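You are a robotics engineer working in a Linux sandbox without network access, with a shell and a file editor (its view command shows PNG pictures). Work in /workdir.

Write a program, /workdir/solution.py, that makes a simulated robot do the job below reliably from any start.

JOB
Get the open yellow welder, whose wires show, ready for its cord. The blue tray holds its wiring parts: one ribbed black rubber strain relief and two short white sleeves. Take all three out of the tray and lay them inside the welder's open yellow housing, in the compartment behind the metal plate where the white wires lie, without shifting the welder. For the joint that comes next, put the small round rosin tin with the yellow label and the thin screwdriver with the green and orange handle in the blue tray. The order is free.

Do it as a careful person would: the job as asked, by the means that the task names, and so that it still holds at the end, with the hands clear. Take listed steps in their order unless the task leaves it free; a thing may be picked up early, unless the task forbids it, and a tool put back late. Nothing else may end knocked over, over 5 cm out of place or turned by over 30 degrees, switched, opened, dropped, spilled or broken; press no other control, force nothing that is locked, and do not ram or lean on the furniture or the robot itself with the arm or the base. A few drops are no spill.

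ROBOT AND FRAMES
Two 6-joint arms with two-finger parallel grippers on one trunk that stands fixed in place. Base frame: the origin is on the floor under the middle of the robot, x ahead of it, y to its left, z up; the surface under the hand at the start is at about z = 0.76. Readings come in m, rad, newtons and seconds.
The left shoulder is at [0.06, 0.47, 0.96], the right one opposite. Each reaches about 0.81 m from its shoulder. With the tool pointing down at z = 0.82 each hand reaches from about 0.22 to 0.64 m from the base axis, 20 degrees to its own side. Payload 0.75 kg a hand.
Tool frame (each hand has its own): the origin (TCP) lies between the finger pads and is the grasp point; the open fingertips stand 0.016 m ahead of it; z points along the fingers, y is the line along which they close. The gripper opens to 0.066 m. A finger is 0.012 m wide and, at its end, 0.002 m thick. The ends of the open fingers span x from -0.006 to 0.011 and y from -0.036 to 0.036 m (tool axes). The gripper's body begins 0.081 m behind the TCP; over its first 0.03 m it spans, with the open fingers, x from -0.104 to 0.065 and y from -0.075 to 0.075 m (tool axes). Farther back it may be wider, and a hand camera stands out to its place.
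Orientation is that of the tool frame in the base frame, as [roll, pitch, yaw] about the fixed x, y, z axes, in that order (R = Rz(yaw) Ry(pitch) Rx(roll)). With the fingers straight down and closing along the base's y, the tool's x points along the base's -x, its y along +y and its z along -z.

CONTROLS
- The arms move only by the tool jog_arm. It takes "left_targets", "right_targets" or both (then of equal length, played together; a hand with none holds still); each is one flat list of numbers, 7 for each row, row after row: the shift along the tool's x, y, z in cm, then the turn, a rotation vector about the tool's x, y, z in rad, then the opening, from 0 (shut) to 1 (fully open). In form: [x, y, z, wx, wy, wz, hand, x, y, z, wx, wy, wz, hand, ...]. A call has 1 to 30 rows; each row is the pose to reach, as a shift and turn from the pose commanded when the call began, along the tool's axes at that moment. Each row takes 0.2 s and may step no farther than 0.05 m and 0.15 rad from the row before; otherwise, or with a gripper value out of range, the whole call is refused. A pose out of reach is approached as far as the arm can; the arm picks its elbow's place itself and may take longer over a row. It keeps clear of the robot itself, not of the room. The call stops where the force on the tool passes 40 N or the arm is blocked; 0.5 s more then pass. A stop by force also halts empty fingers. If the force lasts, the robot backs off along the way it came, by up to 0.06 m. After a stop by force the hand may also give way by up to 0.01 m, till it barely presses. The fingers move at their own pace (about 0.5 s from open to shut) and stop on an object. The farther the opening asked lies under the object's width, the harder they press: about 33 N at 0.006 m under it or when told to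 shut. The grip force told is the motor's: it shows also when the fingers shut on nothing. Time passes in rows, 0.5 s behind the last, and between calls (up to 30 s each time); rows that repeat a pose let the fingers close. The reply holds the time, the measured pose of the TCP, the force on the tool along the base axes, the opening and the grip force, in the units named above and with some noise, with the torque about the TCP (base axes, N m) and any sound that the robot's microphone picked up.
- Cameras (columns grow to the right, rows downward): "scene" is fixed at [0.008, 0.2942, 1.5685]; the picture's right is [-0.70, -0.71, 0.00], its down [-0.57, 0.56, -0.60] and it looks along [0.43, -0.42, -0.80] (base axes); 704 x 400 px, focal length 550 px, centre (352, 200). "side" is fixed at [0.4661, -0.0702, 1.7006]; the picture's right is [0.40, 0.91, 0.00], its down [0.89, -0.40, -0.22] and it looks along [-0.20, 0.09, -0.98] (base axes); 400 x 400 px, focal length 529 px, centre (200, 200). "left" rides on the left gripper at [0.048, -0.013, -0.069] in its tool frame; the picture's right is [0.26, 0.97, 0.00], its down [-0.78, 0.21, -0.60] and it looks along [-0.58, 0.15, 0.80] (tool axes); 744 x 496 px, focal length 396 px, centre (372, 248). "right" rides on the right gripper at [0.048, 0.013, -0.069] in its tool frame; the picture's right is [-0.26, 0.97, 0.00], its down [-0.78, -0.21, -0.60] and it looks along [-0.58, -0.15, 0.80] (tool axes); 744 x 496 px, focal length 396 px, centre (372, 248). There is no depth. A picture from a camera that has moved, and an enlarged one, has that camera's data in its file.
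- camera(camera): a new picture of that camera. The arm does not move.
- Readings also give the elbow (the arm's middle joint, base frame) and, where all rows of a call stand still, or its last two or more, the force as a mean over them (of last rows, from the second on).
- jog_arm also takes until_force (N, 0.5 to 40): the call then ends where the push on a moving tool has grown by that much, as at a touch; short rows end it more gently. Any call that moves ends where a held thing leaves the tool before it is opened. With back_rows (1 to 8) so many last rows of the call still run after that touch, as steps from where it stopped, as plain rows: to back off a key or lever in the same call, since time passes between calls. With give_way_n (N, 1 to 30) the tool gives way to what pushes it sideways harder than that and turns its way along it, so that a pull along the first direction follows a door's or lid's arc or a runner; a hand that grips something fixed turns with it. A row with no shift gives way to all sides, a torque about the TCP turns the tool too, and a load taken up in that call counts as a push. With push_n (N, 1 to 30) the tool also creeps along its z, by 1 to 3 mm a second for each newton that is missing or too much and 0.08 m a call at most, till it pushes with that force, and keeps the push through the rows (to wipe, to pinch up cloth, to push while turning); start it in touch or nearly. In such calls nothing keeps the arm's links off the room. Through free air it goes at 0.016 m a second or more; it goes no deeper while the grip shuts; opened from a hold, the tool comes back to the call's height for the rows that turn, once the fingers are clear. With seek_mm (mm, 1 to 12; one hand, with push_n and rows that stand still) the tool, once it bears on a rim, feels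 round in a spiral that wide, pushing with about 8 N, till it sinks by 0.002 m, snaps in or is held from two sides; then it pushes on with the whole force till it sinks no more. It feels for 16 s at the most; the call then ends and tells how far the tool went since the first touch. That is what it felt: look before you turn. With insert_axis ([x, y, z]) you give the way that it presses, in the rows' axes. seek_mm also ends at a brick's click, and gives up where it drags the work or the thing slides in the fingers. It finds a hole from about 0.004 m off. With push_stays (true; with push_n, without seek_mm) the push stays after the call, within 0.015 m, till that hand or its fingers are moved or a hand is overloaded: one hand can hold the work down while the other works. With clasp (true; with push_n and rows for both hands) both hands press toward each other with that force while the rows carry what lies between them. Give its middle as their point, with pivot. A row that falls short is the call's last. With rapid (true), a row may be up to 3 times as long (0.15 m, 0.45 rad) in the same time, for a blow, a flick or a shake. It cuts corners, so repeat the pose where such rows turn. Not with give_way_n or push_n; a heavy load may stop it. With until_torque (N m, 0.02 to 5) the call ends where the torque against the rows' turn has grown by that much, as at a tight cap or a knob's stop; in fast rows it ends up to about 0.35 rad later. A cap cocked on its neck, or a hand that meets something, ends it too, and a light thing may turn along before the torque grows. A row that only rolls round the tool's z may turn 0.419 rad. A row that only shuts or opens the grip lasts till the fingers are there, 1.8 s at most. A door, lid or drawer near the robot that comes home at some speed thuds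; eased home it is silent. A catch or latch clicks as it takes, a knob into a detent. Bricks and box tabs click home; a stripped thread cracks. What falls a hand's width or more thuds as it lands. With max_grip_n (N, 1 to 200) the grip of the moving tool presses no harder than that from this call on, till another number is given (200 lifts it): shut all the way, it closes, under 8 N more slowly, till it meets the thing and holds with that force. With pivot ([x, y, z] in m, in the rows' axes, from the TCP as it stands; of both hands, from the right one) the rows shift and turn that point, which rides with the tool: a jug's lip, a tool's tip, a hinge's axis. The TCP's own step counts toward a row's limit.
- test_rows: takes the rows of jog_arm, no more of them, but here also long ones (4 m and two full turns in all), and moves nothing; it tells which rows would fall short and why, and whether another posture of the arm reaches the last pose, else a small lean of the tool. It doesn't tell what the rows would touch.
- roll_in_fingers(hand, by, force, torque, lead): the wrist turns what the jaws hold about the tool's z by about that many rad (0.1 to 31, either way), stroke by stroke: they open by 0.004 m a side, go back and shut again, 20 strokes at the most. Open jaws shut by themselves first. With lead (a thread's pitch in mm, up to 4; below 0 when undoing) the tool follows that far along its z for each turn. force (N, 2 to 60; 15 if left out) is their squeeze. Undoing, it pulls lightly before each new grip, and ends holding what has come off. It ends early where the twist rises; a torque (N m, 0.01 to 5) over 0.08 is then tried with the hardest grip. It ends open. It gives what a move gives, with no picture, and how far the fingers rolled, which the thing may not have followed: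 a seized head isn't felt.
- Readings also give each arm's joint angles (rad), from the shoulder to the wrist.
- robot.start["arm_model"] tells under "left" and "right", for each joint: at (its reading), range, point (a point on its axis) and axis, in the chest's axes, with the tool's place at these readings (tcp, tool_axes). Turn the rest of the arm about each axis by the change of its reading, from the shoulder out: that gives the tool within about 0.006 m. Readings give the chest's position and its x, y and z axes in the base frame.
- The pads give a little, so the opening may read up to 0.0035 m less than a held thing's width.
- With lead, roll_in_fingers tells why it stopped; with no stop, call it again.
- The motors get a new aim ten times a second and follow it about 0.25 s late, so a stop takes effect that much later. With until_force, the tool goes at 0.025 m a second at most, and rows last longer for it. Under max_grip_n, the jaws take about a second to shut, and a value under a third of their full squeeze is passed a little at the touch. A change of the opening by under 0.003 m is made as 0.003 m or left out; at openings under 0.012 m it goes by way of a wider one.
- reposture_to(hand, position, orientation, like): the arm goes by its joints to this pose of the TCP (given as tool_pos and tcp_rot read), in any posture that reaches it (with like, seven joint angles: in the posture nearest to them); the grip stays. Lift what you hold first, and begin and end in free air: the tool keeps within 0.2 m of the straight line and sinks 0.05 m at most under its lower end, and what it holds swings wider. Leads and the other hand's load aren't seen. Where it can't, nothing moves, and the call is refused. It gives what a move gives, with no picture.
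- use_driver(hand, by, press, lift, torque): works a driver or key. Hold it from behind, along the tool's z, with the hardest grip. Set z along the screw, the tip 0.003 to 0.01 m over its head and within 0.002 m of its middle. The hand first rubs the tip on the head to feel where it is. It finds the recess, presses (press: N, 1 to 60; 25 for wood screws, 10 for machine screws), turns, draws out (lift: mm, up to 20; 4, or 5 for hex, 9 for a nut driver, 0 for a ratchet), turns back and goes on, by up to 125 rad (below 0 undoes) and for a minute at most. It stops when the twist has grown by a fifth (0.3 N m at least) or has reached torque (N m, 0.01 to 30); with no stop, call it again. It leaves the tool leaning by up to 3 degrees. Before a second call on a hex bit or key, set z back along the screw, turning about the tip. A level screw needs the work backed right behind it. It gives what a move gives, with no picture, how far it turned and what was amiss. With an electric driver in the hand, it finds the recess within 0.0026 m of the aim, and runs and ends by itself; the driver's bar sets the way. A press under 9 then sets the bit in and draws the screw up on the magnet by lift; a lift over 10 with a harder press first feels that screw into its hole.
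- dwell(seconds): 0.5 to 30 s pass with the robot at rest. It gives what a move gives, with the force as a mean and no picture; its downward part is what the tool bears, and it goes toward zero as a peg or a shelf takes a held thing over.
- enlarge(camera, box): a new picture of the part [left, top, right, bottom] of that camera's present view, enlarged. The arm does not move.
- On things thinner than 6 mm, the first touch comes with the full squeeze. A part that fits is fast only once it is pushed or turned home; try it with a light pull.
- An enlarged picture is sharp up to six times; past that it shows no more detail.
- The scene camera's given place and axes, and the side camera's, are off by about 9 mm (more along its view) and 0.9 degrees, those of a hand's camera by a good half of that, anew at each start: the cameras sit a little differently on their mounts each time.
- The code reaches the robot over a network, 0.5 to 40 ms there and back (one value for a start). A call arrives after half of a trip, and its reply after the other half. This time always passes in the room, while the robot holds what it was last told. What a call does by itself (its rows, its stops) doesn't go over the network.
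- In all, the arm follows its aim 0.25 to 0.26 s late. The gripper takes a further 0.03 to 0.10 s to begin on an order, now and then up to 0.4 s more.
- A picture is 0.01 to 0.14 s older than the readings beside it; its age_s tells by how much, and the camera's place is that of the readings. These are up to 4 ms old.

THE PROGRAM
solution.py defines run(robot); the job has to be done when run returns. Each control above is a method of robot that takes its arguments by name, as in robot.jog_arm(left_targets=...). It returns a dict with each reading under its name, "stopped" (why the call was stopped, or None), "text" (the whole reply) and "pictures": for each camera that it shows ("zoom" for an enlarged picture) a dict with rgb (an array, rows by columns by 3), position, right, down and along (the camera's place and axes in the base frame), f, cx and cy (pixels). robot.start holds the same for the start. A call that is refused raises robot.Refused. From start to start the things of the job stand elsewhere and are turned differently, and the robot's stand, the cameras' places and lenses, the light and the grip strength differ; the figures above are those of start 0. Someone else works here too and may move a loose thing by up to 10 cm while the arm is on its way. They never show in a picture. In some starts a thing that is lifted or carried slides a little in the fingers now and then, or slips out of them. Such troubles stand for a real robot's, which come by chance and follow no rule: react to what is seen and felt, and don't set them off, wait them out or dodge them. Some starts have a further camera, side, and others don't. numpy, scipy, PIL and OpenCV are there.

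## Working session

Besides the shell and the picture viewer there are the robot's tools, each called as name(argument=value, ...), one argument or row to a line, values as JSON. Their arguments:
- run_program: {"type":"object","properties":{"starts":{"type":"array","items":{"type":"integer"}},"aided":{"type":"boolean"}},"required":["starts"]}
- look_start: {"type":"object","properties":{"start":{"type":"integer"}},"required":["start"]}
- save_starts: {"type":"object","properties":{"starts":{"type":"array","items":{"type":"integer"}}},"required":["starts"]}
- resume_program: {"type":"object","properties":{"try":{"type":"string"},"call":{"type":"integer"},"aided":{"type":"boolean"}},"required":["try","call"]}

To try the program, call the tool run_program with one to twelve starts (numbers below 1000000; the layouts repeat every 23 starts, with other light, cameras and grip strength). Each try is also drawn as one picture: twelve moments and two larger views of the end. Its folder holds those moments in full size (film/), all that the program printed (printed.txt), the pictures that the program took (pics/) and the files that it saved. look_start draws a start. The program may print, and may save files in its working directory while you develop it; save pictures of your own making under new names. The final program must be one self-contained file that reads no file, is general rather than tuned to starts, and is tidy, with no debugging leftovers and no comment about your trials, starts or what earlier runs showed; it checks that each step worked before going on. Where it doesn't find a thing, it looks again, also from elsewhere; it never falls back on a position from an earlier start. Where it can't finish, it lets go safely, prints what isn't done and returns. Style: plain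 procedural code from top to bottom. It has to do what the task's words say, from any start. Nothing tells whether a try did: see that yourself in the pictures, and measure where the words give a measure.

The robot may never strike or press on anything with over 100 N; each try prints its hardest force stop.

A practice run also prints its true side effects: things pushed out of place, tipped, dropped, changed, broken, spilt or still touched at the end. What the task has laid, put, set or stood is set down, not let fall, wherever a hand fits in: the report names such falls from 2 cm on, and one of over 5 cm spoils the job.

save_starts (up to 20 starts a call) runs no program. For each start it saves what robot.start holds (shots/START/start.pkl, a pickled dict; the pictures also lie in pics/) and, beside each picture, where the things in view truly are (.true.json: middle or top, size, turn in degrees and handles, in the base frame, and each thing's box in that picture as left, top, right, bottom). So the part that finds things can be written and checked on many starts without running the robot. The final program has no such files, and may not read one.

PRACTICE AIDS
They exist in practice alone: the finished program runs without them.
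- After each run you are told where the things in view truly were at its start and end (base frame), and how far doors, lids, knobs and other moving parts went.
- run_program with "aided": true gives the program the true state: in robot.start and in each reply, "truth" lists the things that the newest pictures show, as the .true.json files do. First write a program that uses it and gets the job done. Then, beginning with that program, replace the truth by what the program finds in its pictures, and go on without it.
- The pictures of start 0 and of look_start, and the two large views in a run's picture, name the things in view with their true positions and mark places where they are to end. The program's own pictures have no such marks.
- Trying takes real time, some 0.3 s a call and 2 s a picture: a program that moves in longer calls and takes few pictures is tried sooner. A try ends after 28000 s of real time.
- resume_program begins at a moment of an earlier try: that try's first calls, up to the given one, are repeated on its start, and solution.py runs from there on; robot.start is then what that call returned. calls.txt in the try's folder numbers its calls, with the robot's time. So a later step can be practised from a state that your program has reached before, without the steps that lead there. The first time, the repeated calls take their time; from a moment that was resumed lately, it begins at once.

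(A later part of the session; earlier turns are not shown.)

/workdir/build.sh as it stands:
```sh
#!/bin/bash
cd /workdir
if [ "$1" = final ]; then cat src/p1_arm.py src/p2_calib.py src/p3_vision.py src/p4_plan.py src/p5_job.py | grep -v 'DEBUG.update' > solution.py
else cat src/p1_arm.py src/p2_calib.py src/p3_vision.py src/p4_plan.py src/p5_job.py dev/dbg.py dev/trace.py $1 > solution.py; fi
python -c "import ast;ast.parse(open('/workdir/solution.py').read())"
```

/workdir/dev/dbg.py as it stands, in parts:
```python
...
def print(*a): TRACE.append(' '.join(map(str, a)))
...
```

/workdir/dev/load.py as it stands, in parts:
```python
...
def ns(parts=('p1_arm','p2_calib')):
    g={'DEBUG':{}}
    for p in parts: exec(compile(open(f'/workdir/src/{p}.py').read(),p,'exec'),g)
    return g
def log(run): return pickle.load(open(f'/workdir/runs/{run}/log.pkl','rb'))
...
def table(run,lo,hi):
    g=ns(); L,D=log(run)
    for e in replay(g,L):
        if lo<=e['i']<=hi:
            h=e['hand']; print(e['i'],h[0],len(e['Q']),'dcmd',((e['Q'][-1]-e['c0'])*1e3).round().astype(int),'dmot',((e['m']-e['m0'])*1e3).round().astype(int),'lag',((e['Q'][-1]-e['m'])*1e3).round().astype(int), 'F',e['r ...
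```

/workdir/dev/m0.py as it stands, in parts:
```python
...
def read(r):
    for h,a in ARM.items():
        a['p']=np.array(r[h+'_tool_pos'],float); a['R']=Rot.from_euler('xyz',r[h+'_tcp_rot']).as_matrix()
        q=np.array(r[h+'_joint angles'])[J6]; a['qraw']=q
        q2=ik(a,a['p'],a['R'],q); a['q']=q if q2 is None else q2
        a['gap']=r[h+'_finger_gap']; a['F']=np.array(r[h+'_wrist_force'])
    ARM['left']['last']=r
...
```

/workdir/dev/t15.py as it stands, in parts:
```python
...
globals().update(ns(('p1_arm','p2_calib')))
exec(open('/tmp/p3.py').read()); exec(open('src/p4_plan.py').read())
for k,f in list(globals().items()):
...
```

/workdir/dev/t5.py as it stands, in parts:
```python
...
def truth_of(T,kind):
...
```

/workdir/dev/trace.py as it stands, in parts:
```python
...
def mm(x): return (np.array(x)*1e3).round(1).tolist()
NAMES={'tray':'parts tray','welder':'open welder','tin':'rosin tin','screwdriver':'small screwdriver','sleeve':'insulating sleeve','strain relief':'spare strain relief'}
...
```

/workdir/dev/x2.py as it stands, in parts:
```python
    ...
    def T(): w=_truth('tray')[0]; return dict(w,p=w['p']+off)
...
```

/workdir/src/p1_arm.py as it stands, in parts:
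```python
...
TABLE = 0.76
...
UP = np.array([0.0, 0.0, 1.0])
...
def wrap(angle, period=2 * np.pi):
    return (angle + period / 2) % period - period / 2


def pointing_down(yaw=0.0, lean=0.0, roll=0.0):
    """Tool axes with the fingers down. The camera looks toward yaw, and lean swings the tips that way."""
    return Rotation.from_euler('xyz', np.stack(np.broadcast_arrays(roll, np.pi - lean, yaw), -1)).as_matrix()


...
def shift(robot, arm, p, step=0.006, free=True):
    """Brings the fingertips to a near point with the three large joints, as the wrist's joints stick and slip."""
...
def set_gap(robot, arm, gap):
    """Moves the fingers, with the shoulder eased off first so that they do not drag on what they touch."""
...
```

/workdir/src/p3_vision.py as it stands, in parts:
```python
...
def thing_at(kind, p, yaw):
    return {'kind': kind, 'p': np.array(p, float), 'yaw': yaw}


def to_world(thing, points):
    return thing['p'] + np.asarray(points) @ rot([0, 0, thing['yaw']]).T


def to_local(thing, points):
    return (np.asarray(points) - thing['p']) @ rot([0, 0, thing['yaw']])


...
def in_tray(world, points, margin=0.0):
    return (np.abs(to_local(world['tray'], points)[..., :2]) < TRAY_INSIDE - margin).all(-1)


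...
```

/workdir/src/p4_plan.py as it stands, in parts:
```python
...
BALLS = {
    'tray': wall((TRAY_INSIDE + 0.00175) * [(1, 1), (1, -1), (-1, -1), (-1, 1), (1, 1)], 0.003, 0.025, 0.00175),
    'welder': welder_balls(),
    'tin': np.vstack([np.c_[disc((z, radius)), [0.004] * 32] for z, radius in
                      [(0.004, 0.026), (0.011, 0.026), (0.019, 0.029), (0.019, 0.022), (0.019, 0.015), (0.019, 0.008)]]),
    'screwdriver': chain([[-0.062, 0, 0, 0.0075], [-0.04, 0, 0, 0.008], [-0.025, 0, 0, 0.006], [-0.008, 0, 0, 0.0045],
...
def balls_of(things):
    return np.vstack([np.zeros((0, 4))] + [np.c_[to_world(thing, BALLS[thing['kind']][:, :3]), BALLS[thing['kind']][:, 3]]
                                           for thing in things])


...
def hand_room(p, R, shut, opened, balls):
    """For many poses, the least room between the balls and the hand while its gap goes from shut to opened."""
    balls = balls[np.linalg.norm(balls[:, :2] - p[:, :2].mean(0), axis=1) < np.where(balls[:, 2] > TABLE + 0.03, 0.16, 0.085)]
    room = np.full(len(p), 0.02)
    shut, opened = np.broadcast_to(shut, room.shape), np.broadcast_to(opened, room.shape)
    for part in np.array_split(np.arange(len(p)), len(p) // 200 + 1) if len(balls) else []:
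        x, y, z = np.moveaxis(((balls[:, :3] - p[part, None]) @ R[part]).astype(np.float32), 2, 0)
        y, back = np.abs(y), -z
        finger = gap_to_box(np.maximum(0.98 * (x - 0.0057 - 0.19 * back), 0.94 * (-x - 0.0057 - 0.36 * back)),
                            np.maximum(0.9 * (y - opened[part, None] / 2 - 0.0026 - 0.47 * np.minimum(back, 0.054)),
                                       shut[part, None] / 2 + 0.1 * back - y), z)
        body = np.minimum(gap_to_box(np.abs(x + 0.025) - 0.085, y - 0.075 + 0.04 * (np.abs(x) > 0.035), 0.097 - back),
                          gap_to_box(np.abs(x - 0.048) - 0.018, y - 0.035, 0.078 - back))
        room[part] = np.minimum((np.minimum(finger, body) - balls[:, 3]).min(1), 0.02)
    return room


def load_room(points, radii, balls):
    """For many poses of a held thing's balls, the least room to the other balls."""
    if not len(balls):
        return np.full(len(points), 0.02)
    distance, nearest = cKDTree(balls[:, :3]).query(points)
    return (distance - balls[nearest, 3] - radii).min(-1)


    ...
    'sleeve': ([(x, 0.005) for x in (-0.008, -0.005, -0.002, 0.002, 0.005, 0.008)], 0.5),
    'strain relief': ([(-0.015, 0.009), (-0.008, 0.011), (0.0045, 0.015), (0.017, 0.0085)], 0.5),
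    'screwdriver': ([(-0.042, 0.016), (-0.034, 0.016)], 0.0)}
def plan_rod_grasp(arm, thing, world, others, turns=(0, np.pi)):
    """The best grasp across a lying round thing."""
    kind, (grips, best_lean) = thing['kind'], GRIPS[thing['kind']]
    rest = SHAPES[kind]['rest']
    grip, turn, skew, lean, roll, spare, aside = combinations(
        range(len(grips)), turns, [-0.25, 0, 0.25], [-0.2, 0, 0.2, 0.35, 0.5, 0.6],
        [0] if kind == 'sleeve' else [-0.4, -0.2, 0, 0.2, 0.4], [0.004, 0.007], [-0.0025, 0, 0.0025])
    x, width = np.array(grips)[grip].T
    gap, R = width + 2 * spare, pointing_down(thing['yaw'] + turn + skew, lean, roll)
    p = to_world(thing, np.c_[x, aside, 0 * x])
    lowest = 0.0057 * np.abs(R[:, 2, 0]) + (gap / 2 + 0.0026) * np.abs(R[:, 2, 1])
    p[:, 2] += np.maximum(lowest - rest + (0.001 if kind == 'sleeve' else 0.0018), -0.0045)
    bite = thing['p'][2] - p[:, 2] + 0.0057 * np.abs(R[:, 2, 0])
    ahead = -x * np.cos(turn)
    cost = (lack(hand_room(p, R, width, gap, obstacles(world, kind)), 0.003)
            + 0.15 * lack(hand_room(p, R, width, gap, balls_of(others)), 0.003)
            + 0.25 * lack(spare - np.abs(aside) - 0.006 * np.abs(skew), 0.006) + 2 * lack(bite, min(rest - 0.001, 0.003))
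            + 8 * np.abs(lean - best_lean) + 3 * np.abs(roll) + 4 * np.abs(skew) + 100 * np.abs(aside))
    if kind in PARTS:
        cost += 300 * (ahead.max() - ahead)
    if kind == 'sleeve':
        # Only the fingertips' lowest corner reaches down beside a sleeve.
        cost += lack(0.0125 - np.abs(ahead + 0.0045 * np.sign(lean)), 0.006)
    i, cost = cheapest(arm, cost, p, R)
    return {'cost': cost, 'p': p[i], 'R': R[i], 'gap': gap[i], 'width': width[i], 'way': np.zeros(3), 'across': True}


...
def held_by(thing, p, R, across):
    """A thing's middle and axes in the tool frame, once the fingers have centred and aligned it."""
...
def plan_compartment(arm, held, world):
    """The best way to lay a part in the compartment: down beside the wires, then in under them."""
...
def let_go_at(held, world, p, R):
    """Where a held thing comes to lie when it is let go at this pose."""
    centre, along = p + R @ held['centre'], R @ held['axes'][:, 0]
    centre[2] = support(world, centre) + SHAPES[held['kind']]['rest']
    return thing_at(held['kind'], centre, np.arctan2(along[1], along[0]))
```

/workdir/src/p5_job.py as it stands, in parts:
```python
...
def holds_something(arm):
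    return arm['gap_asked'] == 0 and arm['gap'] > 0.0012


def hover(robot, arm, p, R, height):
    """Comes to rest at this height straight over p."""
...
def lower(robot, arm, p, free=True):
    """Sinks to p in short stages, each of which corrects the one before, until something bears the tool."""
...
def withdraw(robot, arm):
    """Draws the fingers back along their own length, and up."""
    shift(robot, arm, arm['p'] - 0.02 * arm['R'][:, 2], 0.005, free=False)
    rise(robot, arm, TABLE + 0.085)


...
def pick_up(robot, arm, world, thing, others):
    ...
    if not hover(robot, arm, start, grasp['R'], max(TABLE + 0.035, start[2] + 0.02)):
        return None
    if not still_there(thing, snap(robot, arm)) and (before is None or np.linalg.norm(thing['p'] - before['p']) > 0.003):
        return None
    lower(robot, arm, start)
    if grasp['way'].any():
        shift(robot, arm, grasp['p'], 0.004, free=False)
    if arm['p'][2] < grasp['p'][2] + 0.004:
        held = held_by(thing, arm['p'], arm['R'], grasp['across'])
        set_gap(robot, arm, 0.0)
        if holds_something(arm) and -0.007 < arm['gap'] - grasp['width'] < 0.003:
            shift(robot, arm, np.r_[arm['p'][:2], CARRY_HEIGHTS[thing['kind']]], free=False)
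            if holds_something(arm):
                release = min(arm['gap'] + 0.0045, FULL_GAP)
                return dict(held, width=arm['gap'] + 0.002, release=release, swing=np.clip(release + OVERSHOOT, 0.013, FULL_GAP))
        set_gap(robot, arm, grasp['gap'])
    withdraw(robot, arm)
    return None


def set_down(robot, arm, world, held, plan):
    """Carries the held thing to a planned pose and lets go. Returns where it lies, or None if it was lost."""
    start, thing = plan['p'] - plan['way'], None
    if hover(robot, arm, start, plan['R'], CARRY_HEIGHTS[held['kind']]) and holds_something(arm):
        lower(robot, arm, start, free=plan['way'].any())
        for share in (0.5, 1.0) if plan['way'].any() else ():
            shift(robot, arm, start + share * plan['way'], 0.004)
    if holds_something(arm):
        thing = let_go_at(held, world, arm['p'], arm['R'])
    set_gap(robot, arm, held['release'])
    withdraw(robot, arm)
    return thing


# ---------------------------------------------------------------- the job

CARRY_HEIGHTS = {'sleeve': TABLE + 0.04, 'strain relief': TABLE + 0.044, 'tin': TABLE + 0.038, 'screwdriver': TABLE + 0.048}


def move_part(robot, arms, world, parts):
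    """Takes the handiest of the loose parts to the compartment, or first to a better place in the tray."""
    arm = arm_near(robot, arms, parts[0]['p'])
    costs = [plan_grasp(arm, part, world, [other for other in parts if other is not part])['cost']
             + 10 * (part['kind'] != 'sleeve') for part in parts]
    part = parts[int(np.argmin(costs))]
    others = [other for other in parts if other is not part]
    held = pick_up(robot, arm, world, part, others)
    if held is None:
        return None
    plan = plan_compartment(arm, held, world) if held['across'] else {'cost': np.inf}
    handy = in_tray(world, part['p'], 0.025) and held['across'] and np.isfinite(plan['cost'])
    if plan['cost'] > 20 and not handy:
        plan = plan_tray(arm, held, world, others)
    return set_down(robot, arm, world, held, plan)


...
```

```bash
cd /workdir && cat > dev/t16.py <<'E'
import sys,time; sys.path.insert(0,'dev')
import t5
from load import *
globals().update(ns(('p1_arm','p2_calib','p3_vision','p4_plan','p5_job')))
def eul(R): r,p,y=Rotation.from_matrix(R).as_euler('xyz'); return np.array([wrap(y+np.pi),p,-wrap(r+np.pi)]).round(2)
L,D=log('016_start1'); a=D['arms'][0]
for wx,wy in ((0.566,0.033),(0.55,0.086),(0.5,0.036)):
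    W={'welder':thing_at('welder',[wx,wy,TABLE],0.0)}; print(wx,wy)
    for kind,x,w,dz,l in [('strain relief',0.017,0.007,-0.002,l) for l in (0.35,0.5,0.6,0.7,0.8)]+[('sleeve',-0.005,0.003,0.001,l) for l in (0.2,0.35,0.5,0.6)]:
        th=thing_at(kind,[0.4,0,0.77],np.pi if x>0 else 0); R=pointing_down(0,l); p=to_world(th,[x,0,dz])
        held=held_by(th,p,R,True); held.update(width=w+0.002,release=w+0.0045,swing=max(w+0.0085,0.013))
        t=time.time(); P=plan_compartment(a,held,W); t=time.time()-t; w_=W['welder']; B=balls_of([w_])
        c=P['p']+P['R']@held['centre']; pts=c+BALLS[kind][:,:3]@held['axes'].T@P['R'].T
        hr=[round(float(hand_room((P['p']-s*P['way'])[None],P['R'][None],held['width'],g,B)[0])*1e3,1) for s,g in ((0,held['swing']),(0,held['width']),(.5,held['width']))]
        lr=[round(float(load_room((pts-s*P['way'])[None],BALLS[kind][:,3],B)[0])*1e3,1) for s in (0,.3,.6)]
        print(' ',kind[:6],l,round(P['cost'],1),'c',(to_local(w_,c)*1e3).round(),'tip',(to_local(w_,P['p'])*1e3).round(),eul(P['R']),'hand',hr,'load',lr)
E
python dev/t16.py
```

```text
0.566 0.033
  strain 0.35 22.6 c [-15.  -4.  36.] tip [-30.  -4.  29.] [ 0.    0.7  -0.12] hand [2.9, 2.9, 2.9] load [-0.2, 2.5, 4.2]
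  strain 0.5 17.7 c [-15.   2.  26.] tip [-32.   3.  25.] [ 0.    0.4  -0.12] hand [1.5, 3.8, 5.7] load [2.0, 2.1, 3.1]
  strain 0.6 13.4 c [-15.   0.  27.] tip [-32.   1.  28.] [ 0.    0.4  -0.12] hand [4.2, 5.1, 7.2] load [1.6, 2.0, 2.8]
  strain 0.7 9.7 c [-12.   0.  24.] tip [-29.   1.  27.] [ 0.    0.4  -0.12] hand [3.2, 4.6, 9.6] load [3.1, 2.4, 3.6]
  strain 0.8 7.3 c [-12.   4.  26.] tip [-29.   3.  29.] [ 0.15  0.5  -0.12] hand [3.8, 5.8, 8.2] load [3.2, 3.4, 4.1]
  sleeve 0.2 16.5 c [-9.  2. 23.] tip [-14.   2.  22.] [ 0.   0.6 -0. ] hand [2.3, 2.6, 2.4] load [2.7, 1.3, 2.0]
  sleeve 0.35 10.6 c [-9.  2. 24.] tip [-14.   2.  23.] [ 0.   0.6 -0. ] hand [2.9, 3.5, 3.1] load [3.6, 2.1, 3.6]
  sleeve 0.5 7.1 c [-9.  2. 24.] tip [-14.   2.  25.] [ 0.   0.6 -0. ] hand [3.3, 4.4, 3.8] load [4.4, 3.1, 4.3]
  sleeve 0.6 6.6 c [-9.  2. 24.] tip [-14.   2.  25.] [ 0.   0.7 -0. ] hand [3.3, 3.6, 3.4] load [4.4, 3.1, 4.3]
0.55 0.086
  strain 0.35 8.9 c [-12.   2.  25.] tip [-29.  -0.  27.] [ 0.15  0.1  -0.12] hand [3.2, 5.0, 8.9] load [3.2, 3.4, 3.8]
  strain 0.5 5.9 c [-9.  2. 24.] tip [-26.   0.  27.] [ 0.15  0.2  -0.12] hand [3.6, 4.3, 9.7] load [2.9, 3.7, 4.2]
  strain 0.6 4.5 c [-9.  4. 24.] tip [-26.   4.  27.] [ 0.   0.3 -0. ] hand [3.6, 5.8, 10.4] load [3.4, 3.9, 4.3]
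  strain 0.7 3.8 c [-9.  4. 24.] tip [-25.   4.  28.] [ 0.   0.3 -0. ] hand [4.1, 7.0, 10.7] load [3.5, 4.4, 5.6]
  strain 0.8 3.3 c [-9.  4. 24.] tip [-25.   4.  28.] [ 0.   0.4 -0. ] hand [4.1, 6.6, 11.4] load [3.5, 4.4, 5.6]
  sleeve 0.2 7.1 c [-12.   2.  24.] tip [-17.   1.  25.] [ 0.15  0.3  -0.12] hand [2.8, 4.6, 3.4] load [4.0, 4.5, 4.5]
  sleeve 0.35 5.2 c [-9.  2. 23.] tip [-14.   2.  24.] [-0.15  0.4   0.12] hand [3.4, 3.6, 4.8] load [5.3, 4.1, 4.9]
  sleeve 0.5 3.9 c [-9.  0. 25.] tip [-14.   1.  26.] [-0.3   0.4   0.12] hand [3.7, 3.8, 4.7] load [4.7, 5.1, 5.8]
  sleeve 0.6 3.7 c [-9.  2. 24.] tip [-14.   2.  26.] [-0.15  0.5   0.12] hand [3.7, 4.0, 4.2] load [5.6, 5.5, 5.0]
0.5 0.036
  strain 0.35 8.7 c [-12.   2.  25.] tip [-29.  -0.  27.] [ 0.15  0.1  -0.12] hand [3.2, 5.0, 8.9] load [3.2, 3.4, 3.8]
  strain 0.5 5.8 c [-9.  2. 24.] tip [-26.   0.  27.] [ 0.15  0.2  -0.12] hand [3.6, 4.3, 9.7] load [2.9, 3.7, 4.2]
  strain 0.6 4.8 c [-9.  4. 24.] tip [-26.   4.  27.] [ 0.   0.3 -0. ] hand [3.6, 5.8, 10.4] load [3.4, 3.9, 4.3]
  strain 0.7 4.1 c [-9.  4. 24.] tip [-25.   4.  28.] [ 0.   0.3 -0. ] hand [4.1, 7.0, 10.7] load [3.5, 4.4, 5.6]
  strain 0.8 3.3 c [-9.  4. 24.] tip [-25.   4.  28.] [ 0.   0.4 -0. ] hand [4.1, 6.6, 11.4] load [3.5, 4.4, 5.6]
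  sleeve 0.2 7.1 c [-12.   2.  24.] tip [-17.   1.  25.] [ 0.15  0.3  -0.12] hand [2.8, 4.6, 3.4] load [4.0, 4.5, 4.5]
  sleeve 0.35 5.6 c [-9.  2. 23.] tip [-14.   2.  24.] [-0.15  0.4   0.12] hand [3.4, 3.6, 4.8] load [5.3, 4.1, 4.9]
  sleeve 0.5 4.0 c [-9.  0. 25.] tip [-14.   1.  26.] [-0.3   0.4   0.12] hand [3.7, 3.8, 4.7] load [4.7, 5.1, 5.8]
  sleeve 0.6 3.7 c [-9.  2. 24.] tip [-14.   2.  26.] [-0.15  0.5   0.12] hand [3.7, 4.0, 4.2] load [5.6, 5.5, 5.0]
```

```bash
cd /workdir && python - <<'E'
p='src/p4_plan.py'; s=open(p).read()
s=s.replace("(0.017, 0.0085)], 0.5),","(0.017, 0.0085)], 0.6),").replace("y - 0.035, 0.078 - back","y - 0.035, 0.074 - back")
open(p,'w').write(s)
E
for r in 016_start1 016_start2 016_start4; do echo $r; grep -B3 -A1 "parts tray moved" runs/$r/trace.txt | cut -c1-150; done
```

```text
016_start1
[86] hover True [0.1, 0.5, 3.9] R[-0.25, 0.5, -0.0] dR[-0.3, 0.3, -0.2] gap 0.019
[87]   hover fit sleeve m0.75 e[-5.3, -1.1, 0.3] 0 moved [0.2, 0.7, 0.0] seen 1.0
[92] lower [0.1, 0.0, -0.9] gap 0.019
   ## call 94 parts tray moved [0.0, -2.0, 0.0]
[97] pick_up sleeve FAILED
016_start2
[86] hover True [0.4, 0.1, 0.6] R[3.12, 0.5, -0.0] dR[1.4, -0.0, 0.2] gap 0.0125
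[87]   hover fit sleeve m0.73 e[-0.8, -1.2, 0.3] -2 moved [-0.7, -0.7, 0.0] seen 1.0
[91] lower [-0.2, 0.9, -0.0] gap 0.0125
   ## call 93 parts tray moved [0.0, 6.0, 1.0]
[95] pick_up sleeve centre [-1.0, 0.0, 1.9] gap 0.0032
--
[121] hover True [1.0, 0.1, 4.3] R[-1.61, 0.5, -0.0] dR[0.3, 0.6, -0.1] gap 0.022
[122]   hover fit strain m0.65 e[0.0, -3.2, 0.3] 180 moved [0.5, -1.3, 0.0] seen 1.0
[128] lower [-1.6, 2.0, -2.2] gap 0.022
   ## call 130 parts tray moved [-3.0, 0.0, 0.0]
[132] pick_up strain relief centre [-19.3, 0.0, 3.5] gap 0.007
016_start4
[52] hover True [-0.3, 0.9, 0.6] R[0.0, 0.5, -0.0] dR[-0.7, 0.7, 0.0] gap 0.019
[53]   hover fit sleeve m0.70 e[7.4, -1.5, 0.3] 0 moved [4.2, -0.4, 0.0] seen 1.0
[59] lower [0.5, -0.6, 0.4] gap 0.0194
   ## call 61 parts tray moved [0.0, 3.0, 0.0]
[63] pick_up sleeve centre [-0.6, 0.0, 2.2] gap 0.0031
--
[91] hover True [0.1, -0.1, -0.8] R[0.0, 0.5, -0.0] dR[-0.7, 0.6, 0.2] gap 0.019
[92]   hover fit sleeve m0.73 e[4.7, -1.7, 0.3] -3 moved [2.1, -0.7, 0.0] seen 1.0
[97] lower [-0.2, -0.7, 0.5] gap 0.019
   ## call 99 parts tray moved [0.0, 7.0, 0.0]
[101] pick_up sleeve centre [-1.2, -0.0, 2.5] gap 0.0031
```

```bash
cd /workdir && python - <<'E'
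p='src/p4_plan.py'; s=open(p).read()
s=s.replace("(0.001 if kind == 'sleeve' else 0.0018), -0.0045)","(0.0012 if kind == 'sleeve' else 0.003), -0.0045)")
open(p,'w').write(s)
import sys; sys.path.insert(0,'dev')
from load import *
table('016_start1',90,97)
L,D=log('016_start1')
for i in range(92,98): print(i,[(t['centre'],t['yaw']) for t in L[i][2].get('truth',[]) if 'sleeve' in t['name']])
E
```

```text
90 l 3 dcmd [-3 16 -6 -1 -3  2] dmot [-3 14 -1  0 -8  2] lag [ -1   1 -21  -1   5  -2] F [-6.5, 11.1, 4.9] 1.46 0.019
91 l 3 dcmd [ 2 18 -6  0 -8  2] dmot [-1 19 -5 -3 -9  5] lag [  1   0 -22   2   6  -4] F [-6.2, 15.6, 6.6] 1.45 0.019
92 l 2 dcmd [-1  5  1 -3 -9  5] dmot [ 0  6  2 -5 -7  7] lag [  1  -1 -23   4   4  -6] F [-7.6, 16.0, 4.9] 1.46 0.019
93 l 2 dcmd [  0 -34  11  -5  -7   7] dmot [ 0  1 -4  2  0  2] lag [  1 -36  -8  -3  -3  -1] F [5.1, -11.2, -3.8] 1.45 0.019
94 l 3 dcmd [0 0 0 0 0 0] dmot [  0  -7   1 -10  -5   1] lag [  1 -29  -9   7   3  -2] F [5.0, -11.8, -2.4] 1.45 0.0
95 l 3 dcmd [0 0 0 0 0 0] dmot [ 0  0  1  7  1 -3] lag [  1 -29 -10  -1   2   1] F [1.7, -2.4, -3.6] 1.45 0.019
96 l 8 dcmd [ 15 -73  53   0  -5   0] dmot [ 13 -53  38   6   1  -3] lag [  3 -49   5  -7  -4   3] F [8.1, -17.1, -8.6] 1.49 0.019
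97 l 5 dcmd [  -5  -95  -57   79  120 -104] dmot [  1 -96 -37  71 110 -93] lag [ -3 -48 -16   1   5  -7] F [-1.6, 1.6, -9.8] 1.46 0.019
92 [([0.37, 0.009, 0.766], 0.0), ([0.554, 0.035, 0.772], 0.0)]
93 [([0.37, 0.009, 0.766], 0.0), ([0.554, 0.035, 0.772], 0.0)]
94 [([0.37, 0.005, 0.766], -19.0), ([0.554, 0.035, 0.772], 0.0)]
95 [([0.37, 0.005, 0.766], -19.0), ([0.554, 0.035, 0.772], 0.0)]
96 [([0.37, 0.005, 0.766], -19.0), ([0.554, 0.035, 0.772], 0.0)]
97 [([0.37, 0.005, 0.766], -19.0), ([0.554, 0.035, 0.772], 0.0)]
```

```bash
cd /workdir && python - <<'E'
p='src/p5_job.py'; s=open(p).read()
s=s.replace("""        held = held_by(thing, arm['p'], arm['R'], grasp['across'])
""","""        held = held_by(thing, arm['p'], arm['R'], grasp['across'])
        held['back'] = {'cost': 0.0, 'p': arm['p'] + 0.001 * UP, 'R': arm['R'], 'way': np.zeros(3)}
""")
a=s.index("def set_down"); b=s.index("# ---------------------------------------------------------------- the job")
s=s[:a]+'''def set_down(robot, arm, world, held, plan):
    """Lays the held thing down as planned or, failing that, where it was. Returns its place, or None if it was lost."""
    for plan in (plan, held['back']):
        start = plan['p'] - plan['way']
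        if np.isfinite(plan['cost']) and hover(robot, arm, start, plan['R'], CARRY_HEIGHTS[held['kind']]):
            break
    thing = None
    if holds_something(arm):
        lower(robot, arm, start, free=plan['way'].any())
        for share in (0.5, 1.0) if plan['way'].any() else ():
            shift(robot, arm, start + share * plan['way'], 0.004)
    if holds_something(arm):
        thing = let_go_at(held, world, arm['p'], arm['R'])
    set_gap(robot, arm, held['release'])
    withdraw(robot, arm)
    return thing


'''+s[b:]
s=s.replace("""    plan = plan_compartment(arm, held, world) if held['across'] else {'cost': np.inf}
    handy = in_tray(world, part['p'], 0.025) and held['across'] and np.isfinite(plan['cost'])
    if plan['cost'] > 20 and not handy:
""","""    plan = plan_compartment(arm, held, world) if held['across'] else None
    if plan is None or plan['cost'] > (100 if in_tray(world, part['p'], 0.025) else 20):
""")
open(p,'w').write(s)
p='dev/trace.py'; s=open(p).read()
s+='''
def _truth_all():
    return {(t['name'],i):np.array(t['centre']) for n in NAMES.values() for i,t in enumerate([t for t in SPY[0].truth or [] if t['name']==n])}
'''
open(p,'w').write(s)
E
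cat > dev/sum.py <<'E'
"""summary of aided runs: final places, jumps"""
import sys; sys.path.insert(0,'dev')
import t5,glob,os
from load import *
globals().update(ns(('p1_arm','p2_calib','p3_vision','p4_plan','p5_job')))
for d in sorted(sum([glob.glob(f'runs/{a}*') for a in sys.argv[1:]],[]),key=lambda d:(d[5:8],int(d.split('start')[1]))):
    run=os.path.basename(d); L,D=log(run); last={}; first={}
    for n,kw,r in L:
        for k in ('tray','welder','tin','screwdriver','strain relief','sleeve'):
            T=t5.truth_of(r.get('truth',[]),k)
            if T and (k!='sleeve' or len(T)==2): last[k]=T; first.setdefault(k,T)
    W,Tr=last['welder'][0],last['tray'][0]; mm=lambda v:(np.array(v)*1e3).round().astype(int).tolist()
    tr=open(d+'/trace.txt').read()
    print(run,len(L),'W',mm(W['p']-first['welder'][0]['p'])[:2],round(np.degrees(wrap(W['yaw']-first['welder'][0]['yaw']))),'T',mm(Tr['p']-first['tray'][0]['p'])[:2],
      'R',mm(to_local(W,last['strain relief'][0]['p'])),'S',[mm(to_local(W,s['p'])) for s in last['sleeve']],'tin',mm(to_local(Tr,last['tin'][0]['p'])),'sd',mm(to_local(Tr,last['screwdriver'][0]['p'])),'F',tr.count('FAILED'),'L',tr.count('LOST'),tr.strip().split('\n')[-1][:60])
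E
python dev/sum.py 016; ./build.sh
```

```text
016_start1 276 W [7, 0] 5 T [0, -2] R [-19, 1, 19] S [[-11, 18, 9], [-6, 13, 10]] tin [-18, -8, 4] sd [-17, 29, 21] F 1 L 0 Done.
016_start2 245 W [0, 0] 0 T [-3, 6] R [-11, 5, 16] S [[-11, -5, 12], [-3, 17, 6]] tin [-24, -7, 4] sd [-17, 29, 20] F 0 L 0 Done.
016_start3 244 W [0, -5] 1 T [0, 0] R [-5, 7, 16] S [[-11, -5, 12], [-11, 19, 9]] tin [-18, -7, 4] sd [-17, 31, 21] F 0 L 0 Done.
016_start4 251 W [1, 0] 0 T [0, 10] R [-11, -3, 17] S [[-3, 10, 7], [-9, 17, 9]] tin [-16, -6, 4] sd [-13, 29, 20] F 0 L 0 Done.
```

run_program(
  starts=[1,5,6,7,8,9],
  aided=true,
)

```text
start 1: the program ran to its end; ended at 551 s after 319 calls; force stops 0; side effects: none; picture: runs/023_start1/film.png
truly, at the start (base frame, m): spare strain relief middle [0.37, -0.02, 0.772], turned -90.0 degrees; open welder middle [0.539, 0.06, 0.786], turned -89.0 degrees; insulating sleeve middle [0.37, 0.01, 0.766], turned 0.0 degrees; insulating sleeve middle [0.37, 0.035, 0.766], turned 0.0 degrees; rosin tin middle [0.39, 0.14, 0.77], turned -90.0 degrees; parts tray middle [0.365, 0.009, 0.772], turned -90.0 degrees; small screwdriver middle [0.461, -0.286, 0.766], turned -23.0 degrees; rosin tin lid middle [0.39, 0.14, 0.779], turned -90.0 degrees; short screw middle [0.635, 0.11, 0.762], turned 20.0 degrees; housing cover middle [0.698, 0.144, 0.808], turned -86.0 degrees
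truly, at the end (base frame, m): spare strain relief middle [0.557, 0.038, 0.776], turned 7.0 degrees; open welder middle [0.539, 0.06, 0.786], turned -89.0 degrees; insulating sleeve middle [0.558, 0.027, 0.772], turned 9.0 degrees; insulating sleeve middle [0.558, 0.046, 0.77], turned -24.0 degrees; rosin tin middle [0.36, 0.028, 0.774], turned -80.0 degrees; parts tray middle [0.365, 0.009, 0.772], turned -90.0 degrees; small screwdriver middle [0.399, 0.025, 0.781], turned 82.0 degrees; rosin tin lid middle [0.36, 0.028, 0.783], turned -80.0 degrees; heater plate middle [0.647, -0.209, 0.771], turned -92.0 degrees
truly, parts that move: pliers handle turns from 0 (shut) to 28 (open) degrees: 0 at the start, 0 to 0 on the way, 0 at the end
[101] pick_up sleeve FAILED
[124] pick_up sleeve FAILED
[148] pick_up sleeve FAILED
Done.

start 5: the program ran to its end; ended at 457 s after 266 calls; force stops 0; side effects: none; picture: runs/023_start5/film.png
truly, at the start (base frame, m): spare strain relief middle [0.42, 0.03, 0.772], turned -90.0 degrees; open welder middle [0.523, 0.113, 0.786], turned -90.0 degrees; insulating sleeve middle [0.42, 0.06, 0.766], turned 0.0 degrees; insulating sleeve middle [0.42, 0.085, 0.766], turned 0.0 degrees; rosin tin middle [0.44, 0.19, 0.77], turned -90.0 degrees; parts tray middle [0.415, 0.059, 0.772], turned -90.0 degrees; small screwdriver middle [0.513, -0.18, 0.766], turned 131.0 degrees; rosin tin lid middle [0.44, 0.19, 0.779], turned -90.0 degrees; short screw middle [0.685, 0.16, 0.762], turned 20.0 degrees
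truly, at the end (base frame, m): spare strain relief middle [0.54, 0.088, 0.778], turned 12.0 degrees; open welder middle [0.523, 0.113, 0.786], turned -90.0 degrees; insulating sleeve middle [0.537, 0.093, 0.771], turned 1.0 degrees; rosin tin middle [0.407, 0.074, 0.774], turned -93.0 degrees; parts tray middle [0.416, 0.058, 0.772], turned -90.0 degrees; small screwdriver middle [0.449, 0.074, 0.781], turned 84.0 degrees; rosin tin lid middle [0.407, 0.074, 0.783], turned -93.0 degrees
truly, parts that move: pliers handle turns from 0 (shut) to 28 (open) degrees: 0 at the start, 0 to 0 on the way, 0 at the end
[62] pick_up sleeve FAILED
Done.

start 6: the program ran to its end; ended at 437 s after 245 calls; force stops 0; side effects: none; picture: runs/023_start6/film.png
truly, at the start (base frame, m): spare strain relief middle [0.32, 0.03, 0.772], turned -90.0 degrees; open welder middle [0.423, 0.113, 0.786], turned -90.0 degrees; insulating sleeve middle [0.32, 0.06, 0.766], turned 0.0 degrees; insulating sleeve middle [0.32, 0.085, 0.766], turned 0.0 degrees; rosin tin middle [0.34, 0.19, 0.77], turned -90.0 degrees; parts tray middle [0.315, 0.059, 0.772], turned -90.0 degrees; small screwdriver middle [0.438, -0.176, 0.766], turned 27.0 degrees; rosin tin lid middle [0.34, 0.19, 0.779], turned -90.0 degrees; housing cover middle [0.648, 0.194, 0.808], turned -86.0 degrees; closed welder middle [0.644, 0.268, 0.786], turned -86.0 degrees; heater plate middle [0.597, -0.159, 0.771], turned -92.0 degrees; short screw middle [0.61, 0.44, 0.762], turned 160.0 degrees; heater plate middle [0.666, -0.177, 0.771], turned -91.0 degrees
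truly, at the end (base frame, m): spare strain relief middle [0.439, 0.096, 0.775], turned 1.0 degrees; open welder middle [0.423, 0.113, 0.786], turned -90.0 degrees; insulating sleeve middle [0.443, 0.104, 0.769], turned 178.0 degrees; insulating sleeve middle [0.446, 0.086, 0.771], turned -5.0 degrees; rosin tin middle [0.307, 0.076, 0.774], turned -93.0 degrees; parts tray middle [0.315, 0.059, 0.772], turned -90.0 degrees; small screwdriver middle [0.346, 0.075, 0.78], turned 79.0 degrees; rosin tin lid middle [0.307, 0.076, 0.783], turned -93.0 degrees; long-nose pliers middle [0.664, -0.367, 0.766], turned -35.0 degrees; heater plate middle [0.597, -0.159, 0.771], turned -92.0 degrees; pliers handle middle [0.66, -0.33, 0.766], turned to 0.0 degrees (shut 0.0, open 28.0); heater plate middle [0.666, -0.177, 0.771], turned -91.0 degrees
truly, parts that move: pliers handle turns from 0 (shut) to 28 (open) degrees: 0 at the start, 0 to 0 on the way, 0 at the end
Done.

start 7: the program ran to its end; ended at 555 s after 288 calls; force stops 0; side effects: none; picture: runs/023_start7/film.png
truly, at the start (base frame, m): spare strain relief middle [0.393, 0.106, 0.772], turned 90.0 degrees; open welder middle [0.522, 0.114, 0.786], turned -90.0 degrees; insulating sleeve middle [0.393, 0.076, 0.766], turned -180.0 degrees; insulating sleeve middle [0.393, 0.051, 0.766], turned -180.0 degrees; rosin tin middle [0.44, 0.19, 0.77], turned -90.0 degrees; parts tray middle [0.398, 0.077, 0.772], turned 90.0 degrees; small screwdriver middle [0.429, -0.329, 0.766], turned -157.0 degrees; rosin tin lid middle [0.44, 0.19, 0.779], turned -90.0 degrees; short screw middle [0.685, 0.16, 0.762], turned 20.0 degrees; heater plate middle [0.697, -0.159, 0.771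], turned -92.0 degrees; housing cover middle [0.748, 0.194, 0.808], turned -86.0 degrees
truly, at the end (base frame, m): spare strain relief middle [0.539, 0.09, 0.776], turned 4.0 degrees; open welder middle [0.522, 0.114, 0.786], turned -90.0 degrees; rosin tin middle [0.394, 0.091, 0.774], turned -38.0 degrees; parts tray middle [0.399, 0.076, 0.772], turned 90.0 degrees; small screwdriver middle [0.358, 0.078, 0.786], turned 126.0 degrees; rosin tin lid middle [0.394, 0.091, 0.783], turned -38.0 degrees
truly, parts that move: pliers handle turns from 0 (shut) to 28 (open) degrees: 0 at the start, 0 to 0 on the way, 0 at the end
Not done: the screwdriver is not in the tray.

start 8: the program ran to its end; ended at 441 s after 246 calls; force stops 0; side effects: none; picture: runs/023_start8/film.png
truly, at the start (base frame, m): spare strain relief middle [0.32, 0.03, 0.772], turned -90.0 degrees; open welder middle [0.422, 0.114, 0.786], turned -90.0 degrees; insulating sleeve middle [0.32, 0.06, 0.766], turned 0.0 degrees; insulating sleeve middle [0.32, 0.085, 0.766], turned 0.0 degrees; rosin tin middle [0.34, 0.19, 0.77], turned -90.0 degrees; parts tray middle [0.315, 0.059, 0.772], turned -90.0 degrees; small screwdriver middle [0.379, -0.173, 0.766], turned -101.0 degrees; rosin tin lid middle [0.34, 0.19, 0.779], turned -90.0 degrees; short screw middle [0.585, 0.16, 0.762], turned 20.0 degrees; housing cover middle [0.648, 0.194, 0.808], turned -86.0 degrees; closed welder middle [0.644, 0.268, 0.786], turned -86.0 degrees; short screw middle [0.61, 0.44, 0.762], turned 160.0 degrees
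truly, at the end (base frame, m): spare strain relief middle [0.436, 0.092, 0.777], turned 14.0 degrees; open welder middle [0.422, 0.114, 0.786], turned -90.0 degrees; insulating sleeve middle [0.442, 0.096, 0.77], turned 153.0 degrees; insulating sleeve middle [0.447, 0.1, 0.767], turned -20.0 degrees; rosin tin middle [0.291, 0.104, 0.774], turned -23.0 degrees; parts tray middle [0.298, 0.09, 0.772], turned -85.0 degrees; small screwdriver middle [0.327, 0.105, 0.78], turned 82.0 degrees; rosin tin lid middle [0.291, 0.104, 0.783], turned -23.0 degrees; short screw middle [0.61, 0.44, 0.762], turned 160.0 degrees; heater plate middle [0.597, -0.159, 0.771], turned -92.0 degrees; long-nose pliers middle [0.664, -0.366, 0.766], turned -35.0 degrees; housing cover middle [0.648, 0.194, 0.808], turned -86.0 degrees; closed welder middle [0.644, 0.268, 0.786], turned -86.0 degrees; pliers handle middle [0.66, -0.33, 0.766], turned to 0.0 degrees (shut 0.0, open 28.0)
truly, parts that move: pliers handle turns from 0 (shut) to 28 (open) degrees: 0 at the start, 0 to 0 on the way, 0 at the end
   ## call 61 parts tray moved [-11.0, 23.0, 1.0]
   ## call 98 parts tray moved [-6.0, 8.0, 4.0]
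Done.

start 9: the program ran to its end; ended at 974 s after 494 calls; force stops 0; side effects: parts tray was pushed out of place; rosin/cap is still touched; picture: runs/023_start9/film.png
truly, at the start (base frame, m): spare strain relief middle [0.32, 0.03, 0.772], turned -90.0 degrees; open welder middle [0.423, 0.113, 0.786], turned -90.0 degrees; insulating sleeve middle [0.32, 0.06, 0.766], turned 0.0 degrees; insulating sleeve middle [0.32, 0.085, 0.766], turned 0.0 degrees; rosin tin middle [0.34, 0.19, 0.77], turned -90.0 degrees; parts tray middle [0.315, 0.059, 0.772], turned -90.0 degrees; small screwdriver middle [0.451, -0.158, 0.766], turned 50.0 degrees; rosin tin lid middle [0.34, 0.19, 0.779], turned -90.0 degrees; short screw middle [0.585, 0.16, 0.762], turned 20.0 degrees; heater plate middle [0.597, -0.159, 0.771], turned -92.0 degrees
truly, at the end (base frame, m): spare strain relief middle [0.482, 0.094, 0.775], turned 31.0 degrees; open welder middle [0.46, 0.1, 0.786], turned -64.0 degrees; insulating sleeve middle [0.419, -0.096, 0.766], turned -22.0 degrees; rosin tin middle [0.312, 0.337, 1.0], turned -26.0 degrees; parts tray middle [0.454, -0.042, 0.772], turned -96.0 degrees; small screwdriver middle [0.481, -0.03, 0.78], turned 84.0 degrees; rosin tin lid middle [0.314, 0.334, 1.009], turned -26.0 degrees; heater plate middle [0.597, -0.159, 0.771], turned -92.0 degrees; long-nose pliers middle [0.664, -0.367, 0.766], turned -35.0 degrees; housing cover middle [0.648, 0.194, 0.808], turned -86.0 degrees; pliers handle middle [0.66, -0.33, 0.766], turned to 0.0 degrees (shut 0.0, open 28.0); closed welder middle [0.644, 0.268, 0.786], turned -86.0 degrees; heater plate middle [0.666, -0.177, 0.771], turned -91.0 degrees
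truly, parts that move: pliers handle turns from 0 (shut) to 28 (open) degrees: 0 at the start, 0 to 0 on the way, 0 at the end
2.0, 1.0]
   ## call 188 open welder moved [5.0, -1.0, 2.0]
   ## call 188 parts tray moved [6.0, 0.0, 2.0]
   ## call 189 open welder moved [6.0, -1.0, 0.0]
   ## call 189 parts tray moved [7.0, -1.0, 0.0]
   ## call 191 open welder moved [1.0, 2.0, 1.0]
   ## call 191 parts tray moved [0.0, 3.0, 0.0]
   ## call 192 open welder moved [3.0, 1.0, 1.0]
   ## call 192 parts tray moved [-3.0, 6.0, 1.0]
   ## call 193 parts tray moved [-8.0, 5.0, -6.0]
   ## call 304 parts tray moved [30.0, -80.0, 2.0]
   ## call 308 open welder moved [-2.0, 0.0, 2.0]
   ## call 312 open welder moved [4.0, 0.0, 1.0]
[327] pick_up tin FAILED
Not done: the tin is not in the tray; the screwdriver is not in the tray.
```

```bash
cd /workdir && python dev/sum.py $(ls runs | tail -1 | cut -c1-3)
```

```text
023_start1 320 W [0, 0] 0 T [0, 0] R [-9, 5, 16] S [[-9, -6, 12], [-8, 13, 10]] tin [-19, -5, 4] sd [-16, 34, 21] F 3 L 0 Done.
023_start5 267 W [0, 0] 0 T [1, -1] R [-10, 2, 18] S [[-8, -5, 12], [-13, 7, 11]] tin [-16, -9, 4] sd [-16, 33, 21] F 1 L 0 Done.
023_start6 246 W [0, 0] 0 T [0, 0] R [-11, 10, 15] S [[-7, 18, 9], [-4, 0, 11]] tin [-17, -8, 4] sd [-16, 31, 20] F 0 L 0 Done.
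023_start7 289 W [0, 0] 0 T [1, -1] R [-10, 3, 16] S [[-5, -5, 11], [-9, 16, 9]] tin [15, 5, 4] sd [2, 41, 26] F 0 L 0 Not done: the screwdriver is not in the tray.
023_start8 247 W [0, 0] 0 T [-17, 31] R [-13, 5, 17] S [[-7, 9, 10], [-2, 13, 7]] tin [-15, -6, 4] sd [-12, 30, 20] F 0 L 0 Done.
023_start9 495 W [46, 2] 26 T [139, -101] R [-10, 12, 15] S [[-2, 12, 7], [-150, -131, 6]] tin [-362, -181, 230] sd [-15, 26, 20] F 3 L 0 Not done: the tin is not in the tray; the screwdriver is not
```

```bash
cd /workdir && sed -n '/^\[4[0-9]\] parts_in_tray/,/call 194/p' runs/023_start9/trace.txt | cut -c1-150 | head -90
```

```text
[46] parts_in_tray sleeve m0.62 e[6.2, -4.2, 0.3] -3 | sleeve m0.61 e[6.9, -4.5, 0.3] 0 | strain m0.64 e[5.7, -6.0, -0.7] 178
[46] parts_in_housing none
[50] hover True [-0.5, -0.1, 4.5] R[0.0, 0.5, -0.0] dR[-0.2, 0.6, -0.1] gap 0.019
[51]   hover fit sleeve m0.00 e[42.0, 22.3, 0.3] 0 moved [35.0, 2.8, 0.0] seen 1.0
[51] pick_up sleeve FAILED
[60] track True tray m0.85 e[5.7, -3.7, 0.0] -0
[60] track True welder m0.65 e[5.8, -5.0, 0.0] -1
[60] parts_in_tray sleeve m0.61 e[6.2, -4.4, 0.3] 1 | strain m0.61 e[5.7, -6.2, 0.3] 177
[60] parts_in_housing none
[64] hover True [0.6, 0.9, 6.2] R[-3.12, 0.5, -0.0] dR[0.7, 0.1, -0.1] gap 0.0129
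[65]   hover fit sleeve m0.72 e[6.2, -5.0, 0.3] -1 moved [0.0, -0.5, 0.0] seen 1.0
[70] lower [0.2, 0.4, 0.4] gap 0.0129
[74] pick_up sleeve centre [-1.0, 0.0, 2.6] gap 0.003
[74] plan_compartment cost 5.3 at [-12.0, 0.0, 24.6]
[78] hover True [0.3, 0.4, 7.0] R[-0.31, 0.4, 0.12] dR[-0.3, 0.6, 0.1] gap 0.003
[81] lower [-0.5, 0.1, 0.3] gap 0.003
[87] set_down [-12.5, 0.7, 12.1]
[95] track True tray m0.86 e[5.5, -3.7, 0.0] -0
[95] track True welder m0.63 e[5.8, -5.0, 0.0] -0
[95] parts_in_tray strain m0.61 e[5.5, -6.2, 0.3] 176
[95] parts_in_housing none
[100] hover True [0.5, -0.2, 2.6] R[-1.64, 0.6, -0.0] dR[0.7, 0.5, 0.1] gap 0.022
[101]   hover fit strain m0.62 e[6.7, -9.7, 0.3] 180 moved [1.2, -3.5, 0.0] seen 1.0
[105] lower [0.3, -0.7, -0.0] gap 0.022
[109] pick_up strain relief centre [-14.5, -0.0, 7.6] gap 0.0068
[109] plan_compartment cost 3.1 at [-9.0, 4.0, 23.0]
[112] hover True [0.6, -0.1, 4.1] R[-0.16, 0.2, 0.12] dR[-0.5, 0.2, -0.1] gap 0.0068
[114] lower [-0.1, 0.2, 0.4] gap 0.0068
[120] set_down [-9.6, 6.6, 16.4]
[128] track True tray m0.85 e[5.7, -3.7, 0.0] -0
[128] track True welder m0.62 e[6.0, -5.0, 0.0] -1
[128] parts_in_tray none
[128] parts_in_housing strain m0.45 e[9.5, -4.2, -0.0] -175 IN
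[136] track True tray m0.87 e[5.7, -6.0, 0.0] 0
[136] track True welder m0.56 e[6.0, -3.0, 0.0] 1
[136] parts_in_tray sleeve m0.54 e[7.4, -5.2, 0.3] -1
[136] parts_in_housing strain m0.49 e[9.0, -6.0, 0.2] 177 IN
[142] hover True [0.2, -0.1, 1.5] R[3.12, 0.5, -0.0] dR[0.3, 0.2, -0.5] gap 0.019
[143]   hover fit sleeve m0.20 e[3.9, -6.6, 0.3] -1 moved [-3.5, -1.4, 0.0] seen 1.0
[143] pick_up sleeve FAILED
[152] track True tray m0.85 e[5.7, -3.7, 0.0] 0
[152] track True welder m0.64 e[6.0, -5.0, 0.0] -0
[152] parts_in_tray none
[152] parts_in_housing none
[160] track True tray m0.86 e[5.7, -5.7, 0.0] 1
[160] track True welder m0.56 e[6.2, -4.0, 0.0] 1
[160] parts_in_tray sleeve m0.53 e[6.9, -5.5, 0.3] -3
[160] parts_in_housing strain m0.49 e[8.3, -6.3, 0.0] 176 IN
[165] hover True [-0.5, 1.0, 1.2] R[-0.06, 0.5, -0.0] dR[-0.8, 0.8, -0.2] gap 0.019
[166]   hover fit sleeve m0.59 e[10.4, -4.8, 0.3] 1 moved [3.5, 0.7, 0.0] seen 1.0
[170] lower [-0.9, 0.9, -0.5] gap 0.019
   ## call 174 parts tray moved [0.0, -2.0, 1.0]
[174] pick_up sleeve centre [-2.2, -0.0, 2.0] gap 0.0057
[174] plan_compartment cost 5.6 at [-12.0, 4.0, 24.4]
   ## call 176 open welder moved [18.0, -10.0, 17.0]
   ## call 176 parts tray moved [105.0, -29.0, -7.0]
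   ## call 177 open welder moved [1.0, -2.0, 1.0]
   ## call 177 parts tray moved [2.0, -1.0, 0.0]
[180] hover True [-0.1, -2.5, 0.4] R[-0.14, 0.3, 0.12] dR[-0.1, 0.7, -0.5] gap 0.0057
   ## call 181 open welder moved [1.0, -2.0, 1.0]
   ## call 184 parts tray moved [0.0, -2.0, 1.0]
[187] lower [-0.7, -3.1, 3.1] gap 0.0061
   ## call 188 open welder moved [5.0, -1.0, 2.0]
   ## call 188 parts tray moved [6.0, 0.0, 2.0]
   ## call 189 open welder moved [6.0, -1.0, 0.0]
   ## call 189 parts tray moved [7.0, -1.0, 0.0]
   ## call 191 open welder moved [1.0, 2.0, 1.0]
   ## call 191 parts tray moved [0.0, 3.0, 0.0]
   ## call 192 open welder moved [3.0, 1.0, 1.0]
   ## call 192 parts tray moved [-3.0, 6.0, 1.0]
   ## call 193 parts tray moved [-8.0, 5.0, -6.0]
[193] set_down [-15.4, -0.9, 12.3]
[202] track False tray m0.86 e[-103.3, 15.3, 0.0] 9
[206] track False tray m0.86 e[-103.3, 15.3, 0.0] 9
[210] track True tray m0.60 e[31.0, 7.0, 0.0] 72
[214] track False tray m0.60 e[31.0, 7.0, 0.0] 72
[219] track False tray m0.60 e[31.0, 7.0, 0.0] 72
[224] track True tray m0.57 e[19.0, 15.5, 0.0] 82
[228] track True tray m0.51 e[14.0, -0.5, 0.0] 74
[228] track True welder m0.46 e[48.9, -120.2, 0.0] 176
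[236] track False tray m0.51 e[14.0, -0.5, 0.0] 74
[240] track False tray m0.51 e[14.0, -0.5, 0.0] 74
[244] track True tray m0.52 e[4.0, 11.0, 0.0] -72
[248] track False tray m0.52 e[4.0, 11.0, 0.0] -72
[252] track True tray m0.60 e[32.0, 7.5, 0.0] 71
[256] track False tray m0.60 e[32.0, 7.5, 0.0] 71
[261] track True tray m0.67 e[2.2, 25.8, 0.0] 1
[266] track True tray m0.54 e[17.3, -2.2, 0.0] 78
[266] track True welder m0.54 e[7.9, -3.7, 0.0] -2
[274] track False tray m0.54 e[17.3, -2.2, 0.0] 78
```

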